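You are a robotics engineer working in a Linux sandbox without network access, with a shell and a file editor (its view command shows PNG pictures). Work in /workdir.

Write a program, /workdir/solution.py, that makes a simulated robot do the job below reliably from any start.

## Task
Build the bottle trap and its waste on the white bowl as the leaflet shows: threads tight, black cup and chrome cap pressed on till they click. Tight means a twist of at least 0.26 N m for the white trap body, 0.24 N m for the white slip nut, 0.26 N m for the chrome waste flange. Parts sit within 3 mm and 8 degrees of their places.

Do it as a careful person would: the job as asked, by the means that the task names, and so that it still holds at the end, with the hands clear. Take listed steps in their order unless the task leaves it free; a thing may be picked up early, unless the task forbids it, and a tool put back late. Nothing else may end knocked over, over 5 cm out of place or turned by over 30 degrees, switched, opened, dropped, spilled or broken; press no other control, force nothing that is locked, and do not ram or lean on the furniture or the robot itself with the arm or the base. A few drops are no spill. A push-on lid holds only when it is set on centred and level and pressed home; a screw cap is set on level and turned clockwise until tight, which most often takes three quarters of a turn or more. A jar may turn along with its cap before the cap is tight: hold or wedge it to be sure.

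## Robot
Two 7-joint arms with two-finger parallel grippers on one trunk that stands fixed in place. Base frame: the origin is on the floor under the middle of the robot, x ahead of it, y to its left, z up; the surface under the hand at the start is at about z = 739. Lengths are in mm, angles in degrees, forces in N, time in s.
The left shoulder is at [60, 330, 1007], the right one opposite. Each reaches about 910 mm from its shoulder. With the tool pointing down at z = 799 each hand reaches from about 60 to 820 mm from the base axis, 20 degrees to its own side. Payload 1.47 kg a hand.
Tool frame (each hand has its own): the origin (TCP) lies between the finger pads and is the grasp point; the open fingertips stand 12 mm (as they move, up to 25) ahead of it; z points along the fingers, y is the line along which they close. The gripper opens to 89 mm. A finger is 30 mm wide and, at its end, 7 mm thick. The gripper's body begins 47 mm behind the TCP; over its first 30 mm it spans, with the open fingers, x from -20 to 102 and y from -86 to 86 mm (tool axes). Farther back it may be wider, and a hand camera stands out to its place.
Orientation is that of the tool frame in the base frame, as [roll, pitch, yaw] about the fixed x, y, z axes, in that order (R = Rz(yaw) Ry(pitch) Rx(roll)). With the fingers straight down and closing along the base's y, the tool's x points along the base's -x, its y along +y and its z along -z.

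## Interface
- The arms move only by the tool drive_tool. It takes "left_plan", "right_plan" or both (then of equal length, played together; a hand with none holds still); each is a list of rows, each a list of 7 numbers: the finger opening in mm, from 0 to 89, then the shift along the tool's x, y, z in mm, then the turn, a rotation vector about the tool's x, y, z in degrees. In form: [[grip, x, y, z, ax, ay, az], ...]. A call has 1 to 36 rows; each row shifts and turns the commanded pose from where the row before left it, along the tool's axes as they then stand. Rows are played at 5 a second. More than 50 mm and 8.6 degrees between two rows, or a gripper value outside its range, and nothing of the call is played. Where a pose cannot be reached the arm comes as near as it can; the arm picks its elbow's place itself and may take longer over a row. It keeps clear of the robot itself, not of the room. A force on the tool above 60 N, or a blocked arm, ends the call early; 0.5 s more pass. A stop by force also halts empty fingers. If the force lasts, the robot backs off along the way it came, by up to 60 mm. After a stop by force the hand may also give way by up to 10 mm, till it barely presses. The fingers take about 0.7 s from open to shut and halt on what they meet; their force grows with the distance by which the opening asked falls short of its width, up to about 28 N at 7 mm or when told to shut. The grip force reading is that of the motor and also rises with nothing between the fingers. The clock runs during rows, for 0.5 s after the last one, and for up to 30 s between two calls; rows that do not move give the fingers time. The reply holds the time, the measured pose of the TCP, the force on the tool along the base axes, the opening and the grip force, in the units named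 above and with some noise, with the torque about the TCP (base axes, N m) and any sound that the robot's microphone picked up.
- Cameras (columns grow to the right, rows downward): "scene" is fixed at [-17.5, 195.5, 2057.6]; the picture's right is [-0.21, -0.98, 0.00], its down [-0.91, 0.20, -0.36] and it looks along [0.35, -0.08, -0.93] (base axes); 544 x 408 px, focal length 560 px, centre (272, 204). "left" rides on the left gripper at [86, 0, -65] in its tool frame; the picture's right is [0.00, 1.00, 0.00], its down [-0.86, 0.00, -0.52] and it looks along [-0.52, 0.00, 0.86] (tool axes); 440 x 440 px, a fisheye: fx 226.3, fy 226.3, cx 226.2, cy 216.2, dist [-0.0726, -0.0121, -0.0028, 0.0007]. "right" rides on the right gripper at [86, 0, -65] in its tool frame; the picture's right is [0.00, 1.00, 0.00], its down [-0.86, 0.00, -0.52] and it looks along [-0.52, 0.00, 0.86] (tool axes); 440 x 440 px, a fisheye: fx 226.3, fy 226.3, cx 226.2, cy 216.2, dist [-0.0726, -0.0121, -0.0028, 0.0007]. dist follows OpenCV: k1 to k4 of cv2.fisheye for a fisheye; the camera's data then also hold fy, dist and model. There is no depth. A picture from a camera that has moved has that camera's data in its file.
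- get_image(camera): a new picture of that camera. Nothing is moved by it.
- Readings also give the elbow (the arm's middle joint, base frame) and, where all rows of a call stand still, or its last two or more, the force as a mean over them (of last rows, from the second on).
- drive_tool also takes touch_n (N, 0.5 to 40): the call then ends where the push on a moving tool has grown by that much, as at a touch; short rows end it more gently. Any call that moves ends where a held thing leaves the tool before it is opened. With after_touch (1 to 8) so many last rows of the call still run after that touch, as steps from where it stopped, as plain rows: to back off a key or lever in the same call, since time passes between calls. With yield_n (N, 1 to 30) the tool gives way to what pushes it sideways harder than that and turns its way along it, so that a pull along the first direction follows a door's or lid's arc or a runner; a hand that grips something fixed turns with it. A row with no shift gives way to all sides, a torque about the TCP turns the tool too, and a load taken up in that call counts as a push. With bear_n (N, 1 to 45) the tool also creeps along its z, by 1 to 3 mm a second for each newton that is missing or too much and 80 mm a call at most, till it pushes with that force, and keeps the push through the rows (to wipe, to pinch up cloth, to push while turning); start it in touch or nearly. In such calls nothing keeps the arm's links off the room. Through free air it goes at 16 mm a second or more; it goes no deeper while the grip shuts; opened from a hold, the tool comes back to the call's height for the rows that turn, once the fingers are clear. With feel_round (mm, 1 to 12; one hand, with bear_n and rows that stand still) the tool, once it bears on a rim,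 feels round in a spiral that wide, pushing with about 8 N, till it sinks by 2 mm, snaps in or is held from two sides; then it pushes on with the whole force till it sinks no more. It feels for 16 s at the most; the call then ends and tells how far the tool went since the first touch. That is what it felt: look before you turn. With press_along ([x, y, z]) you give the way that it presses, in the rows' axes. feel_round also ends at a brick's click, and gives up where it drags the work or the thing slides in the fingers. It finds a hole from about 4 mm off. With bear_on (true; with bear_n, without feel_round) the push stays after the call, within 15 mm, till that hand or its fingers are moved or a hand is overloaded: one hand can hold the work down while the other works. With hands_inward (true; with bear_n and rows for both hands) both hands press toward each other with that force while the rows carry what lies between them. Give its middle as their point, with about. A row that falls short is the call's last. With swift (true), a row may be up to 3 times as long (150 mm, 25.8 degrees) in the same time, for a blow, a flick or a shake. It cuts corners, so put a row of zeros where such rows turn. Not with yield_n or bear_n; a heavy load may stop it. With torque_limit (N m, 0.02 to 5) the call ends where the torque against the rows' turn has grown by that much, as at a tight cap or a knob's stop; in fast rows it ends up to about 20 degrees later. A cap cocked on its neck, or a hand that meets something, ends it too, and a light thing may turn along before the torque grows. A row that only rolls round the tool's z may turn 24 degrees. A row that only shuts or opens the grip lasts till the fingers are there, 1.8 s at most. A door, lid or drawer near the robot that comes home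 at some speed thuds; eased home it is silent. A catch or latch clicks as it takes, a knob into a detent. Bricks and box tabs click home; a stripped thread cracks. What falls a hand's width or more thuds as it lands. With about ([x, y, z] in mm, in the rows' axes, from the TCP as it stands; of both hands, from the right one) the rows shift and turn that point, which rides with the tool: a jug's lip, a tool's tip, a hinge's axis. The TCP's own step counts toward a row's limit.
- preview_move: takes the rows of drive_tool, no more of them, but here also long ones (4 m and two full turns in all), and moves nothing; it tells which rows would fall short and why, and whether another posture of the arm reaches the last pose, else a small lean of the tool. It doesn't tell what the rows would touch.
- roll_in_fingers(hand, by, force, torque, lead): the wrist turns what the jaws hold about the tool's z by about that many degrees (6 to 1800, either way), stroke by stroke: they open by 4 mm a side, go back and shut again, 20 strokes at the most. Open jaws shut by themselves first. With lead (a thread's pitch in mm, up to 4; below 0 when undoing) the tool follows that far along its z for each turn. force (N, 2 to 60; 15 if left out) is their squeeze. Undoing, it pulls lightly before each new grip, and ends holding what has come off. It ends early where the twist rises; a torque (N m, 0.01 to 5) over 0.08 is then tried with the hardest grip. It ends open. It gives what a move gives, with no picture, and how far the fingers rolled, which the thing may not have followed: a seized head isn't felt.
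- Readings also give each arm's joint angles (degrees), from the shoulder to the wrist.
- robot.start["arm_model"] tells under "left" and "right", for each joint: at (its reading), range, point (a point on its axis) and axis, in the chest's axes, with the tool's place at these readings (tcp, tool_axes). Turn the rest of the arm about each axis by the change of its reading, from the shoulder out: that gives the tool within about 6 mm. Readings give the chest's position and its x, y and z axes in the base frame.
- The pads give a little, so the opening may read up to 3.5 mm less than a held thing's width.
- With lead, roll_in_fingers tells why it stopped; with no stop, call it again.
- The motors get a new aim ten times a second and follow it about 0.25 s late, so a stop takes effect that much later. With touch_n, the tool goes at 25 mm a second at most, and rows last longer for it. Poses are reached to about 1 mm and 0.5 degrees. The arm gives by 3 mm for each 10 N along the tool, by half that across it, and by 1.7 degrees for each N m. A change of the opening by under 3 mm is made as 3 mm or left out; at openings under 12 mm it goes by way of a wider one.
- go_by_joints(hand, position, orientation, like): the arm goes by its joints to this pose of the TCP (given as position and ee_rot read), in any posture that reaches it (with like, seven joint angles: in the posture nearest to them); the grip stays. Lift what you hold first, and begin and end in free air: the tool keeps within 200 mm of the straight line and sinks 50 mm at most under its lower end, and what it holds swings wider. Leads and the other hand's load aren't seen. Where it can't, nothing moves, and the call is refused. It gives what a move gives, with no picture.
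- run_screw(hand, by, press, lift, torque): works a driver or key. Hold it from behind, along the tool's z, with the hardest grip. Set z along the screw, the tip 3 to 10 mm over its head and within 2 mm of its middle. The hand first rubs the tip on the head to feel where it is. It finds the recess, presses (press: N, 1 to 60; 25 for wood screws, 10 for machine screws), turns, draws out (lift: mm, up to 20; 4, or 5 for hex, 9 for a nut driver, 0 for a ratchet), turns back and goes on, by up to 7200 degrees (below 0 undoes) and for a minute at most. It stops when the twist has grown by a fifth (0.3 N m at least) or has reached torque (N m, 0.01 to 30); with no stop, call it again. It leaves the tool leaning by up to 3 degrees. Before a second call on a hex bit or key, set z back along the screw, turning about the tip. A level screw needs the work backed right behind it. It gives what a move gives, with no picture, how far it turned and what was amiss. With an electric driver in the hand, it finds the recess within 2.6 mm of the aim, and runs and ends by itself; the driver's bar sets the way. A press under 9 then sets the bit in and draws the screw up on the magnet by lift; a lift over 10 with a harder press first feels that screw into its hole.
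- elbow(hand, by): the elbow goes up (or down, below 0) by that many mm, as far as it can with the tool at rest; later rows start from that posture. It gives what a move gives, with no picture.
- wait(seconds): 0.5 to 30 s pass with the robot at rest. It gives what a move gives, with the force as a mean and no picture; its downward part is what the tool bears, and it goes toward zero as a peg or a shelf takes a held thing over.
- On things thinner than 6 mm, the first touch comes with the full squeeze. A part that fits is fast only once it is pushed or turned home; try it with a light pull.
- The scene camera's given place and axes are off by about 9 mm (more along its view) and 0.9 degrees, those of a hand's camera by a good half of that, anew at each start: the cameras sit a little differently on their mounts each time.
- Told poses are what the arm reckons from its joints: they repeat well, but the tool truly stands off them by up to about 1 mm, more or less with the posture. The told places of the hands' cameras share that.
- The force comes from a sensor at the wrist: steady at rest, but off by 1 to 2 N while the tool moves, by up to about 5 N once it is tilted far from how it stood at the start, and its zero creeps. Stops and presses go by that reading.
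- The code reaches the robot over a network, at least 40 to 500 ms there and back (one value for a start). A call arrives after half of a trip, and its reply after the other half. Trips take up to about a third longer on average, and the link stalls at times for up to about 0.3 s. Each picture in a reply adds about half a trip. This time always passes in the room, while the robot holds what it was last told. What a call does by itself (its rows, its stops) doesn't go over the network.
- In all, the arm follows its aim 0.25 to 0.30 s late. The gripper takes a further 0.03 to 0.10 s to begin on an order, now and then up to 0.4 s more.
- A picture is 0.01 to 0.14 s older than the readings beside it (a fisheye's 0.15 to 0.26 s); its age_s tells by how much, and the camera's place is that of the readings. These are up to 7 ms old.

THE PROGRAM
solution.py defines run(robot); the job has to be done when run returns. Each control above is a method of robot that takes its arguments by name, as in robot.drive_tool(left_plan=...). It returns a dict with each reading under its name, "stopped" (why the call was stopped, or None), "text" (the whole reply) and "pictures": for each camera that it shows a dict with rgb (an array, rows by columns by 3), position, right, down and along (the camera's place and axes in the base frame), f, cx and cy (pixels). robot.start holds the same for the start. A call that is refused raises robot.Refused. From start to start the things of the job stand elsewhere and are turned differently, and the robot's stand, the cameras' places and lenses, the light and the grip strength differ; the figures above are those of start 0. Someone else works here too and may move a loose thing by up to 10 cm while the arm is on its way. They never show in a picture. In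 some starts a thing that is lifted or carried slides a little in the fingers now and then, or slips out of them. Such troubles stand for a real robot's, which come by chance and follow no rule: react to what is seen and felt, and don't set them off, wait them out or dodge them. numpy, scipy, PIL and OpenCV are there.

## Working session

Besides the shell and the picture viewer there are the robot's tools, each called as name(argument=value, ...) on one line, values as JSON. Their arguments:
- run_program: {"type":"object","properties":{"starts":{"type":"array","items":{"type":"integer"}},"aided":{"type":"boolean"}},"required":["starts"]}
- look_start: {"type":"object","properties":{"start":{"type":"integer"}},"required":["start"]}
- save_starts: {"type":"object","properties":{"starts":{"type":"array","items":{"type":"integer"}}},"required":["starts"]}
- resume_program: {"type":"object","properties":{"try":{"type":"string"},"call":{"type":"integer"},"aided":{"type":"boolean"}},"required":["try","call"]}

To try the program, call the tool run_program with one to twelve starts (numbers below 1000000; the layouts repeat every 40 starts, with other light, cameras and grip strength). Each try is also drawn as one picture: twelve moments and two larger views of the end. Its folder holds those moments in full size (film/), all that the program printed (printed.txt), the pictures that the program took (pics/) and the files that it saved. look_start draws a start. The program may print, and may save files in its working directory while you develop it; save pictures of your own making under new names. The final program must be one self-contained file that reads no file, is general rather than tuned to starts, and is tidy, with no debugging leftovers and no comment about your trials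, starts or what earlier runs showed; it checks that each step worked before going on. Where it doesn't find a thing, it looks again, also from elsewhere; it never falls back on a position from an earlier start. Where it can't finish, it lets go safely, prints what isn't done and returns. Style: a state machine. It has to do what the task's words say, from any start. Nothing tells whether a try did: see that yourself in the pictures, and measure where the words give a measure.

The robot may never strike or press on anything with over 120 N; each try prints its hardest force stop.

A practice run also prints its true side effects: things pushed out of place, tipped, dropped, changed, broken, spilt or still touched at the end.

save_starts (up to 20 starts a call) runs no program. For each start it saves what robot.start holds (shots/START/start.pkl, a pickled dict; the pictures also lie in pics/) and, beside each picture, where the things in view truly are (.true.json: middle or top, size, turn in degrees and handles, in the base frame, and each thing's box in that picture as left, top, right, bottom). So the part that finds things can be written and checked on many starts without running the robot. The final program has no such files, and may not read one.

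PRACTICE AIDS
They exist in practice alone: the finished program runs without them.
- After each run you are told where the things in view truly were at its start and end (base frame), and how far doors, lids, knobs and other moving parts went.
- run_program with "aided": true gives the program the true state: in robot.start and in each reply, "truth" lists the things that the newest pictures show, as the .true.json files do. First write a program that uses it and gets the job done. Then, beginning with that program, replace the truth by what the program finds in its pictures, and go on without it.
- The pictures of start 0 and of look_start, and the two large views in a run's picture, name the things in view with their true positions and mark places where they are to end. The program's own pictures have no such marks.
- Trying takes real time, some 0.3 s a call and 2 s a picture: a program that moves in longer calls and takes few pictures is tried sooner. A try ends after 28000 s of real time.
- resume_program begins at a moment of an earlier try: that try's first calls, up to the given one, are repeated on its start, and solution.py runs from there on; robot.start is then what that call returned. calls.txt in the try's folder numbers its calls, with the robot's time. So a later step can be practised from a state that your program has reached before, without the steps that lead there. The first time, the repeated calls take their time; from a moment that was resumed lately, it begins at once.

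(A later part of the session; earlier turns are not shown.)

```bash
cd /workdir && wc -l src/*.py && cat src/a_geom.py src/b_cam.py src/c_shape.py src/d_fit.py
```

```text
  132 src/a_geom.py
   76 src/b_cam.py
  100 src/c_shape.py
  107 src/d_fit.py
  137 src/e_kit.py
  236 src/e_search.py
  270 src/f_arm.py
  269 src/g_plan.py
  116 src/h_wrench.py
  583 src/i_build.py
 2026 total
"""Builds the bottle trap on its bowl, part by part, in the leaflet's order.

The parts are known by their shapes. The hand cameras are calibrated on the
bowl, and find each part by fitting its outline: on the table, in the fingers
and on the stack. Lengths are in mm, angles in degrees, poses 4 x 4 matrices.
"""
import itertools
from dataclasses import dataclass
from enum import Enum, auto
from functools import partial
from typing import NamedTuple

import cv2
import numpy as np
from scipy.optimize import linear_sum_assignment
from scipy.spatial import cKDTree
from scipy.spatial.transform import Rotation

# ---------------------------------------------------------------- geometry

X, Y, Z = np.eye(3)
DOWN = np.diag([-1.0, 1.0, -1.0])
HANDS = ("left", "right")
CAMERA = np.array([86.0, 0.0, -65.0])


def first(items):
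    return items[0]


def norm(v):
    return np.linalg.norm(v, axis=-1)


def unit(v):
    v = np.asarray(v, float)
    return v / (norm(v)[..., None] + 1e-12)


def turn(vector):
    """Rotation matrix of a rotation vector."""
    return cv2.Rodrigues(np.radians(np.asarray(vector, float)))[0]


def turn_vector(matrix):
    return Rotation.from_matrix(matrix[:3, :3]).as_rotvec(degrees=True)


def swing(a, b):
    """The smallest rotation that takes direction a to direction b."""
    axis = np.cross(a, b)
    if norm(axis) < 1e-9:
        axis = np.cross(a, X if abs(a[0]) < 0.9 else Y)
    return turn(unit(axis) * angle_between(a, b))


def angle_between(a, b):
    return np.degrees(np.arccos(np.clip(unit(a) @ unit(b), -1, 1)))


def heading(v):
    return np.degrees(np.arctan2(v[1], v[0]))


def wrap(angle):
    return (angle + 180) % 360 - 180


def pose(position=(0, 0, 0), rotation=np.eye(3)):
    result = np.eye(4)
    result[:3, :3], result[:3, 3] = rotation, position
    return result


def inverse(p):
    return pose(-p[:3, 3] @ p[:3, :3], p[:3, :3].T)


def apply(p, points):
    return np.asarray(points, float) @ p[:3, :3].T + p[:3, 3]


def shifted(p, shift):
    return pose(p[:3, 3] + shift, p[:3, :3])


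def turned(p, rotation, about):
    """Pose p after a rotation about a point, both in p's parent frame."""
    return pose(about - rotation @ about, rotation) @ p


def tilt_of(p):
    return angle_between(p[:3, 2], Z)


def upright(p):
    """The rotation of a pose, with its tilt taken out."""
    return swing(p[:3, 2], Z) @ p[:3, :3]


def between(a, b, share):
    rotation = a[:3, :3] @ turn(share * turn_vector(inverse(a) @ b))
    return pose(a[:3, 3] + share * (b[:3, 3] - a[:3, 3]), rotation)


def apart(a, b):
    """Distance and angle from one pose to another."""
    return norm(a[:3, 3] - b[:3, 3]), norm(turn_vector(inverse(a) @ b))


def fingertip(gap):
    """How far the fingertips stand ahead of the TCP at an opening."""
    return -30.3 + np.sqrt(55.0 ** 2 - (gap / 2 - 9.4) ** 2)


def finger_boxes(gap):
    """The fingers and their links as boxes, each two corners in the tool's frame."""
    half, tip = gap / 2, fingertip(gap)
    finger = np.array([[[-15, half, tip - 40], [15, half + 7, tip]],
                       [[-10, half, tip - 45], [10, half + 16, tip - 8]],
                       [[-19, half + 2, tip - 66], [19, half + 27, tip - 38]],
                       [[-14, 30, -77], [14, max(half + 45, 64), tip - 52]]])
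    return np.concatenate([finger, np.sort(finger * [1, -1, 1], axis=1)])


def hand_boxes(gap):
    """The fingers, and with them the gripper's body, the box on its back, and the camera on its strut."""
    return np.concatenate([finger_boxes(gap), [
        [[-28, -55, -77], [28, 55, -47]], [[-39, -55, -170], [39, 55, -77]], [[-62, -20, -113], [-39, 20, -75]],
        [[39, -14, -118], [80, 14, -73]], [[68, -18, -95], [106, 18, -56]]]])


# ----------------------------------------------------------------- cameras

class Calibration:
    """How an arm and its camera differ from what the robot tells of them."""

    def __init__(self):
        self.mount, self.offset, self.white = np.eye(4), np.zeros(3), None


class View:
    """A picture of a hand's fisheye camera, with the pose and the opening of that hand."""

    def __init__(self, picture, told_tool, gap, calibration):
        self.rgb = np.asarray(picture["rgb"], np.float32)
        axes = np.column_stack([picture[k] for k in ("right", "down", "along")])
        self.told = pose(picture["position"], Rotation.from_matrix(axes).as_matrix())
        self.told_tool, self.calibration = told_tool, calibration
        self.fingers = finger_boxes(gap) + [[-2, -1, -1], [2, 1, 1]]
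        self.centre = np.array([picture["cx"], picture["cy"]])
        self.angles = np.linspace(0, 1.3, 600)
        self.radii = picture["f"] * self.angles * np.polyval([*picture["dist"][::-1], 1], self.angles ** 2)

    @property
    def camera(self):
        return shifted(self.told, self.calibration.offset) @ self.calibration.mount

    @property
    def eye(self):
        return self.camera[:3, 3]

    def pixels(self, local):
        """Pixels of points that are given in the camera's frame."""
        off_axis = np.hypot(local[..., 0], local[..., 1]) + 1e-9
        radius = np.interp(np.arctan2(off_axis, local[..., 2]), self.angles, self.radii)
        return self.centre + local[..., :2] * (radius / off_axis)[..., None]

    def project(self, points):
        return self.pixels(apply(inverse(self.camera), points))

    def rays(self, pixels):
        angles = np.interp(norm(pixels - self.centre), self.radii, self.angles)[:, None]
        return np.hstack([unit(pixels - self.centre) * np.sin(angles), np.cos(angles)]) @ self.camera[:3, :3].T

    def sample(self, pixels, image=None, interpolation=cv2.INTER_LINEAR):
        """Colours at an array of pixels with one or two leading axes."""
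        image = self.rgb if image is None else image
        grid = pixels.astype(np.float32).reshape(-1, pixels.shape[-2], 2)
        values = cv2.remap(image, grid, None, interpolation, borderMode=cv2.BORDER_REPLICATE)
        return values.reshape(pixels.shape[:-1] + image.shape[2:])

    def tints(self, points):
        """Redness, blueness and brightness at some points, as logarithms against white."""
        colours = np.log(self.sample(self.project(points)) / self.calibration.white + 0.12)
        red, green, blue = np.moveaxis(colours, -1, 0)
        return np.stack([red - green, blue - green, colours.max(axis=-1)], axis=-1)

    def sees(self, points):
        """Which points are in the picture and not behind the camera's own hand."""
        pixels = self.project(points)
        seen = (norm(pixels - self.centre) < 206) & (pixels[..., 1] < 362)
        to_tool = inverse(shifted(self.told_tool, self.calibration.offset))
        eye = apply(to_tool, self.eye)
        rays = apply(to_tool, points[seen]) - eye + 1e-9
        free = np.ones(len(rays), bool)
        for box in self.fingers:
            reach = (box - eye)[:, None] / rays
            enter, leave = reach.min(axis=0).max(axis=1), reach.max(axis=0).min(axis=1)
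            free &= (enter > leave) | (enter > 1) | (leave < 0)
        seen[seen] = free
        return seen


def nearest(views, point, count):
    return sorted(views, key=lambda view: norm(view.eye - point))[:count]


# ------------------------------------------------------------------ shapes

class Lathe:
    """A solid of revolution; its section is a ring of (radius, height) corners."""

    CELL, PAD = 0.25, 4.0

    def __init__(self, section, frame=np.eye(4)):
        self.section, self.frame = np.array(section, float), frame
        self.low = self.section[:, 1].min() - self.PAD
        cells = (self.section - [0, self.low]) / self.CELL
        self.grid = np.zeros((cells.max(axis=0)[::-1] + self.PAD / self.CELL).astype(int), np.uint8)
        cv2.fillPoly(self.grid, [np.round(cells).astype(np.int32)], 1)

    def contains(self, points):
        local = apply(inverse(self.frame), points)
        column = (np.hypot(local[..., 0], local[..., 1]) / self.CELL + 0.5).astype(int)
        row = ((local[..., 2] - self.low) / self.CELL + 0.5).astype(int)
        rows, columns = self.grid.shape
        return self.grid[np.clip(row, 0, rows - 1), np.minimum(column, columns - 1)] > 0

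    def contours(self, eye, spacing):
        """Points, tangents and outward normals of its rims, and of its flanks from an eye."""
        eye = apply(inverse(self.frame), eye)
        steps = np.roll(self.section, -1, axis=0) - self.section
        normals = unit(steps[:, ::-1] * [1, -1])
        found = []
        for corner, step, normal, before in zip(self.section, steps, normals, np.roll(normals, 1, axis=0)):
            if corner[0] > 1:
                angles = np.linspace(0, 2 * np.pi, int(2 * np.pi * corner[0] / spacing) + 2)[:-1]
                radial = np.column_stack([np.cos(angles), np.sin(angles), 0 * angles])
                mean = unit(normal + before)
                found.append((radial * corner[0] + Z * corner[1], np.cross(Z, radial),
                              radial * mean[0] + Z * mean[1], np.full(len(angles), normal @ before < 0.6)))
            cosine = (normal @ corner - normal[1] * eye[2]) / (normal[0] * np.hypot(*eye[:2]) + 1e-9)
            count = int(norm(step) / spacing + 0.3)
            if abs(cosine) < 1 and count and corner[0] + step[0] / 2 > 1:
                line = corner + step * (np.arange(count)[:, None] + 0.5) / count
                for side in (1, -1):
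                    radial = turn(Z * (heading(eye) + side * np.degrees(np.arccos(cosine)))) @ X
                    plane = np.array([radial, Z])
                    found.append((line @ plane, np.tile(unit(step) @ plane, (count, 1)),
                                  np.tile(normal @ plane, (count, 1)), np.ones(count, bool)))
        points, tangents, outward, sharp = (np.concatenate(column) for column in zip(*found))
        rotation = self.frame[:3, :3].T
        return apply(self.frame, points), tangents @ rotation, outward @ rotation, sharp


class Shape:
    """A rigid thing made of solids of revolution."""

    def __init__(self, *lathes):
        self.lathes, self.is_round = lathes, len(lathes) == 1
        self.skin = np.concatenate([self._skin(lathe) for lathe in lathes])
        self.radius, self.height = lathes[0].section.max(axis=0)
        self.middle = Z * self.height / 2
        self.extent = norm(self.skin - self.middle).max()

    @staticmethod
    def _skin(lathe, spacing=6):
        points = []
        for a, b in zip(lathe.section, np.roll(lathe.section, -1, axis=0)):
            for radius, height in np.linspace(a, b, int(norm(b - a) / spacing) + 2)[:-1]:
                angles = np.linspace(0, 2 * np.pi, int(2 * np.pi * radius / spacing) + 2)[:-1]
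                points += [(radius * np.cos(t), radius * np.sin(t), height) for t in angles]
        return apply(lathe.frame, points)

    def contains(self, points):
        return np.any([lathe.contains(points) for lathe in self.lathes], axis=0)

    def blocks(self, points, directions, nearest=0.8):
        """Which rays run into the shape."""
        steps = np.arange(nearest, 2 * self.extent, 1.5)[:, None]
        return self.contains(points[:, None] + steps * directions[:, None]).any(axis=1)

    def edges(self, eye, spacing):
        """What an eye sees of it: edge points, the way across each, and if it is on the outline."""
        columns = zip(*(lathe.contours(eye, spacing) for lathe in self.lathes))
        points, tangents, outward, sharp = (np.concatenate(column) for column in columns)
        sight = unit(eye - points)
        seen = ~self.blocks(points + 0.45 * outward, sight, 0)
        points, tangents, outward, sharp, sight = (a[seen] for a in (points, tangents, outward, sharp, sight))
        across = unit(np.cross(tangents, sight))
        across *= np.where(np.sum(across * outward, axis=1) < 0, -1, 1)[:, None]
        outline = ~self.blocks(points + 0.45 * across, -sight, -3)
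        crowded = self.blocks(points + 1.5 * across, sight) & outline
        keep = (outline | sharp) & ~crowded
        return points[keep], across[keep], outline[keep]

    def face(self, eye):
        """Some points of its skin that an eye sees."""
        points = self.skin[::len(self.skin) // 150 + 1]
        return points[~self.blocks(points, unit(eye - points), 1.5)]

    def resting(self, tilt):
        """Its pose as it lies at a tilt with its middle over the origin; a side branch sinks till it rests, too."""
        attitude = turn(Y * (0 if self.is_round or tilt % 180 == 0 else 10)) @ turn(X * tilt)
        return pose(-attitude @ self.middle * [1, 1, 0] - Z * (self.skin @ attitude[2]).min(), attitude)


# --------------------------------------------------------- fitting outlines

class EdgeMatch:
    """The edges of one shape in one view, with the picture's steps across each."""

    STEP = 0.5

    def __init__(self, view, shape, in_camera, reach, hiders=(), spacing=2.0):
        self.view = view
        world = view.camera @ in_camera
        eye = inverse(in_camera)[:3, 3]
        spacing *= max(1, norm(eye - shape.middle) / 200)
        points, across, outline = shape.edges(eye, spacing)
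        seen = view.sees(apply(world, points)) & view.sees(apply(world, points + 1.2 * across))
        for other, where in hiders:
            there = apply(inverse(where) @ world, points)
            sight = unit(apply(inverse(where), view.camera[:3, 3]) - there)
            start = np.sum((other.middle - there) * sight, axis=1) - other.extent
            nearest = there + sight * (start + other.extent)[:, None]
            near = seen & (norm(nearest - other.middle) < other.extent) & (start > -2 * other.extent)
            entry = there + sight * np.maximum(start, 0)[:, None]
            seen[near] = ~other.blocks(entry[near], sight[near])
        self.points, self.outline = points[seen], outline[seen]
        self.count = len(self.points)
        if not self.count:
            return
        self.pixels = view.pixels(apply(in_camera, self.points))
        along = np.cross(across[seen], unit(eye - self.points))
        tangent = unit(view.pixels(apply(in_camera, self.points + 0.1 * along)) - self.pixels)
        self.normals = tangent[:, ::-1] * [1, -1]
        self.offsets = np.arange(-reach, reach + self.STEP / 2, self.STEP)
        spots = np.arange(-reach - 2, reach + 2 + self.STEP / 2, self.STEP)
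        line = self.pixels[:, None] + spots[:, None] * self.normals[:, None]
        colours = sum(view.sample(line + slide * tangent[:, None], interpolation=cv2.INTER_CUBIC)
                      for slide in (-1, 0, 1)) / 3
        slope = norm(colours[:, 2:] - colours[:, :-2])
        level = np.sqrt(norm(colours[:, 4:-4]) / 200 + 0.1)
        before, here, after = slope[:, 2:-4], slope[:, 3:-3], slope[:, 4:-2]
        peak = (here >= before) & (here > after)
        self.places = self.offsets + peak * self.STEP * (after - before) / (4 * here - 2 * (before + after) + 1e-6)
        strength = np.maximum(here / level - 2.5, 0) * peak
        self.strength = strength / (strength + 20)

    def moved(self, in_camera):
        """How far each point has moved across its edge in the picture."""
        return np.sum((self.view.pixels(apply(in_camera, self.points)) - self.pixels) * self.normals, axis=1)

    def pull(self, in_camera, blur):
        """For each point, the way to the likeliest step near it, and a weight."""
        way = self.places - self.moved(in_camera)[:, None]
        likelihood = self.strength ** 2 * np.exp(-0.5 * (way / blur) ** 2)
        total = likelihood.sum(axis=1) + 1e-9
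        weight = total / (total + 0.08) * np.where(self.outline, 1, 0.4)
        return (likelihood * way).sum(axis=1) / total, weight

    def support(self, in_camera):
        """For each point, how clearly the picture has an edge right there."""
        way = self.places - self.moved(in_camera)[:, None]
        return (np.minimum(3 * self.strength, 1) * np.exp(-0.5 * way ** 2)).max(axis=1)


def fit_edges(pairs, layout, spread, reach, hiders=(), spacing=2.0):
    """Finds the unknowns for which shapes best cover the edges in their views.

    pairs holds (view, shape); layout(x) gives each shape's pose in its camera.
    The unknowns x are expected within spread of zero, the edges within reach
    pixels. Returns x and the share of the edges that the pictures bear out.
    """
    spread = np.maximum(spread, 1e-3)
    x = np.zeros(len(spread))
    blurs = [max(reach / 2, 1.0)]
    while blurs[-1] > 1:
        blurs.append(max(blurs[-1] / 2, 1.0))
    for blur in blurs + [0.7]:
        matches = [EdgeMatch(view, shape, where, round(2 * blur + 1.5), hiders, spacing)
                   for (view, shape), where in zip(pairs, layout(x))]
        if sum(match.count for match in matches) < 12:
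            return x, 0.0

        def each(method, values, *more):
            return [method(match, where, *more) for match, where in zip(matches, layout(values)) if match.count]

        slopes = np.column_stack([np.concatenate(each(EdgeMatch.moved, x + 0.02 * step)) / 0.02
                                  for step in np.eye(len(x))])
        prior = (max(blur, 3) / spread) ** 2
        for _ in range(5):
            way, weight = (np.concatenate(column) for column in zip(*each(EdgeMatch.pull, x, blur)))
            weighted = slopes.T * weight
            x = x + np.linalg.solve(weighted @ slopes + np.diag(prior), weighted @ way - prior * x)
    support = np.concatenate(each(EdgeMatch.support, x))
    weight = np.concatenate([np.where(match.outline, 1, 0.4) for match in matches if match.count])
    return x, float(support @ weight / weight.sum())


def fit_pose(shape, views, guess, spread, reach, hiders=(), axes=np.eye(3), spacing=2.0):
    """Refines a shape's pose; spread is the doubt along and about the given axes."""
    middle = apply(guess, shape.middle)
    to_cameras = [inverse(view.camera) for view in views]

    def placed(x):
        return shifted(turned(guess, turn(axes @ x[3:]), middle), axes @ x[:3])

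    x, score = fit_edges([(view, shape) for view in views], lambda x: to_cameras @ placed(x),
                         spread, reach, hiders, spacing)
    return placed(x), score
```

```bash
cd /workdir && cat src/e_kit.py
```

```text
# ----------------------------------------------------------------- the kit

@dataclass(frozen=True)
class Hold:
    """A way to have the fingers on a part, in that part's frame."""
    height: float        # up to which the fingers reach along its axis
    width: float         # the opening at which they are on it
    clear: float         # the opening with which they come and go
    grip: float = 0.0    # the opening that is asked for to hold it
    depth: float = 7.0   # how far behind their ends its axis crosses them; None: at their foremost corner
    leans: tuple = (0, 10, 20, -10, 30, -20, 45, -45, 60, -60, 75, 86, -75, -86)

    def tool(self, azimuth, lean):
        """The tool's pose; a positive lean lifts the camera."""
        rotation = turn(Z * azimuth) @ DOWN @ turn(Y * lean)
        tip = fingertip(self.width)
        corner = rotation @ [-12 * np.sign(lean * (90 - abs(lean))), 0, tip - 3]
        on_axis = corner if self.depth is None else rotation[:, 2] * (tip - self.depth)
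        return pose([*-on_axis[:2], self.height - corner[2] + 3 * np.sign(90 - abs(lean))], rotation)


@dataclass(eq=False)
class Part:
    """A part of the kit. Its frame is at its foot, with z up as it is built in."""
    name: str
    shape: Shape
    tint: tuple             # see View.tints
    tilts: tuple            # at which it can lie about, the most usual first
    holds: tuple = ()       # to carry it
    entry: float = 0.0      # heights above the board: where it meets the stack,
    rest: float = 0.0       # where it comes to rest by itself,
    home: float = 0.0       # and where it belongs
    press: Hold = None      # to press it home,
    forces: tuple = ()      # with these forces in turn
    clicks: bool = False
    twist: Hold = None      # to screw it home,
    torque: float = 0.0     # to this torque at least
    pose: np.ndarray = None  # where it is, if that is known
    turned: float = 0.0     # how far it has been screwed on

    @property
    def middle(self):
        return apply(self.pose, self.shape.middle)

    @property
    def skin(self):
        return apply(self.pose, self.shape.skin)


def lathed(*section):
    return Shape(Lathe(section))


def from_inside(height, grip, lean):
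    """A soft ring is carried on spread fingers, upright or on their corners."""
    return Hold(height, grip, 0, grip, None, (lean,))


def from_above(height, gap):
    return Hold(height, gap, gap, gap, None, (0, 5, 10, 15, 20, 25))


def from_below(height, width):
    """For a part that stands on its head."""
    return Hold(height, width, width + 16, leans=(135, -135, 120, -120))


def wedge_pose(side, lean):
    """The tool's pose on the bowl as the corners of the half open fingers meet its wall from some side."""
    rotation = turn(Z * 180) @ DOWN @ turn(-Y * lean)
    return pose(rotation=turn(Z * side)) @ pose([16, 0, 28] - rotation @ [-14, 0, fingertip(WEDGE_GAP) - 1], rotation)


WEDGE_GAP = 43.0
FULL_FORCE = 60.0
BOARD_THICKNESS = 9.0
TALLEST = 99.0
THREAD_TURN = 1120.0
HOLDER = lathed((27.5, 0), (35, 0), (35, 10), (27.5, 10))
PEG = lathed((0, 0), (12, 0), (12, 16), (0, 16)).skin + [-115, 79, 0]
OUTLET = Lathe([(0, 22), (16.3, 22), (16.3, 45), (17.6, 45), (17.6, 57.3), (14.4, 57.3), (14, 27), (0, 27)],
               pose(Z * 38, turn(Y * 90)))
BODY_BARREL = Hold(42, 52.5, 66)
OUTLET_HOLD = Hold(32.7, 34.4, 56, leans=(40, 45, 30, 20))
CUP_HOLD = Hold(4, 47.6, 70, depth=10, leans=(-78,))


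def make_kit():
    """The parts, in the leaflet's order."""
    return [
        Part("white trap bowl", lathed((0, 0), (27.2, 0), (27.1, 43), (25.8, 56), (24.3, 56), (24.1, 3), (0, 3)),
             (0, 0, -0.1), (0,), press=from_above(56, 38), forces=(8,)),
        Part("green bowl seal", lathed((21.1, 0), (22.7, 0), (23.7, 6.7), (25.9, 6.9), (26, 9), (21.2, 9)),
             (-0.6, -0.3, -0.25), (0, 17), (from_inside(2, 19, 0), from_inside(2.5, 31, 45)),
             56, 54.3, 50, from_above(9, 39), (12, 20, 30, 42, 52)),
        Part("white trap body",
             Shape(Lathe([(27.6, 0), (29.3, 0), (29.6, 15.3), (26.4, 19), (26, 58.6), (20.9, 64.7), (20.7, 84),
                          (17.2, 84), (16.5, 14), (26.3, 14)]), OUTLET),
             (0, 0, 0.3), (95, -95, 108, -108, 120, -120, 0),
             (Hold(66, 41.5, 62, depth=10), Hold(98, 41.5, 62, depth=10, leans=(100, -100, 115, -115)),
              Hold(17, 59, 74, depth=10, leans=(95, -95, 110, -110, 125, -125))),
             59, 52, 44.3, twist=Hold(65, 41.5, 54, leans=(0, 10, 20)), torque=0.26),
        Part("grey inlet pipe",
             lathed((14, 0), (16.1, 0), (16, 82.3), (16.3, 82.3), (16.3, 90.3), (16, 90.3), (16, 95), (13.7, 95)),
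             (0, 0.05, -0.35), (0, 90, 180), (Hold(75, 31.8, 48, depth=10), from_below(20, 31.8)),
             128.3, 124.5, 98, from_above(95, 21), (20, 28, 36, 44, 52)),
        Part("blue cone washer", lathed((16.7, 0), (19.4, 0), (20.8, 3), (20.9, 9), (16.1, 9)),
             (-0.48, 0.4, -0.1), (0, 20), (from_inside(2, 20, 45),),
             193.3, 191.5, 125.3, from_above(9, 36), (12, 25)),
        Part("white slip nut",
             lathed((22.4, 0), (24.6, 0), (24.8, 18.3), (23.6, 20), (16.6, 20), (17.1, 16.7), (21.7, 16.7)),
             (0, 0, 0.2), (0, 17, 90, 180), (Hold(7, 49.5, 64), from_below(15, 49.5)),
             193.3, 126, 118.3, twist=Hold(8, 49.5, 62, leans=(0, 10, 20)), torque=0.24),
        Part("black waste cup",
             lathed((17.2, 0), (19.5, 0), (19.7, 12), (23.9, 18.5), (24.2, 41.3), (26, 41.5), (25.9, 46), (21.4, 46),
                    (20.5, 18), (17, 15)),
             (0, 0.05, -1.15), (0, 80, 180), (Hold(32, 51.2, 66, depth=10), from_below(37, 47.6)),
             193.3, 176.4, 174.8, from_above(46, 39), (18, 28, 38, 46, 53, FULL_FORCE), clicks=True),
        Part("yellow basin gasket", lathed((26.5, 0), (28.9, 0), (28.9, 11), (20.9, 11), (20.7, 4.5), (26.5, 4.5)),
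             (0.2, -1, 0.2), (0, 17), (from_inside(3.3, 19, 0), from_inside(3.8, 30.5, 45)),
             220.8, 218, 216.5, from_above(11, 42), (20, 35)),
        Part("chrome waste flange",
             lathed((14, 0), (18.8, 0), (19.5, 24.5), (28.5, 24.5), (28.9, 31), (19.8, 32), (17.7, 28.7),
                    (17.3, 3.7), (13.5, 3.5)),
             (0, 0.05, -0.3), (0, 20, 68, 180), (Hold(23, 57.6, 72), from_below(18, 38)),
             227.9, 208, 202.3, twist=Hold(27, 57.6, 70, leans=(0, 5, 10, 15, 20)), torque=0.26),
        Part("teal hair catcher",
             lathed((0, 0), (16.6, 0), (16.8, 20), (14.4, 20), (14.8, 3), (4, 3), (3.8, 44), (0, 44)),
             (-0.85, 0.13, -0.15), (0, 20, 90, 118), (Hold(31, 8, 26),),
             234, 205.5, 205.5, from_above(44, 0), (8,)),
        Part("chrome waste cap",
             lathed((4.5, 0), (8.3, 0), (8.3, 11.5), (25.3, 11.8), (25.8, 15.3), (15, 18), (0, 19), (0, 10), (4.5, 10)),
             (0, 0, 0), (0, 35, 65, 180), (Hold(7, 51.9, 66), from_below(10, 16.6)),
             249.5, 241.3, 239.8, from_above(19, 0), (18, 28, 38, 46, 53, FULL_FORCE), clicks=True),
    ]
```

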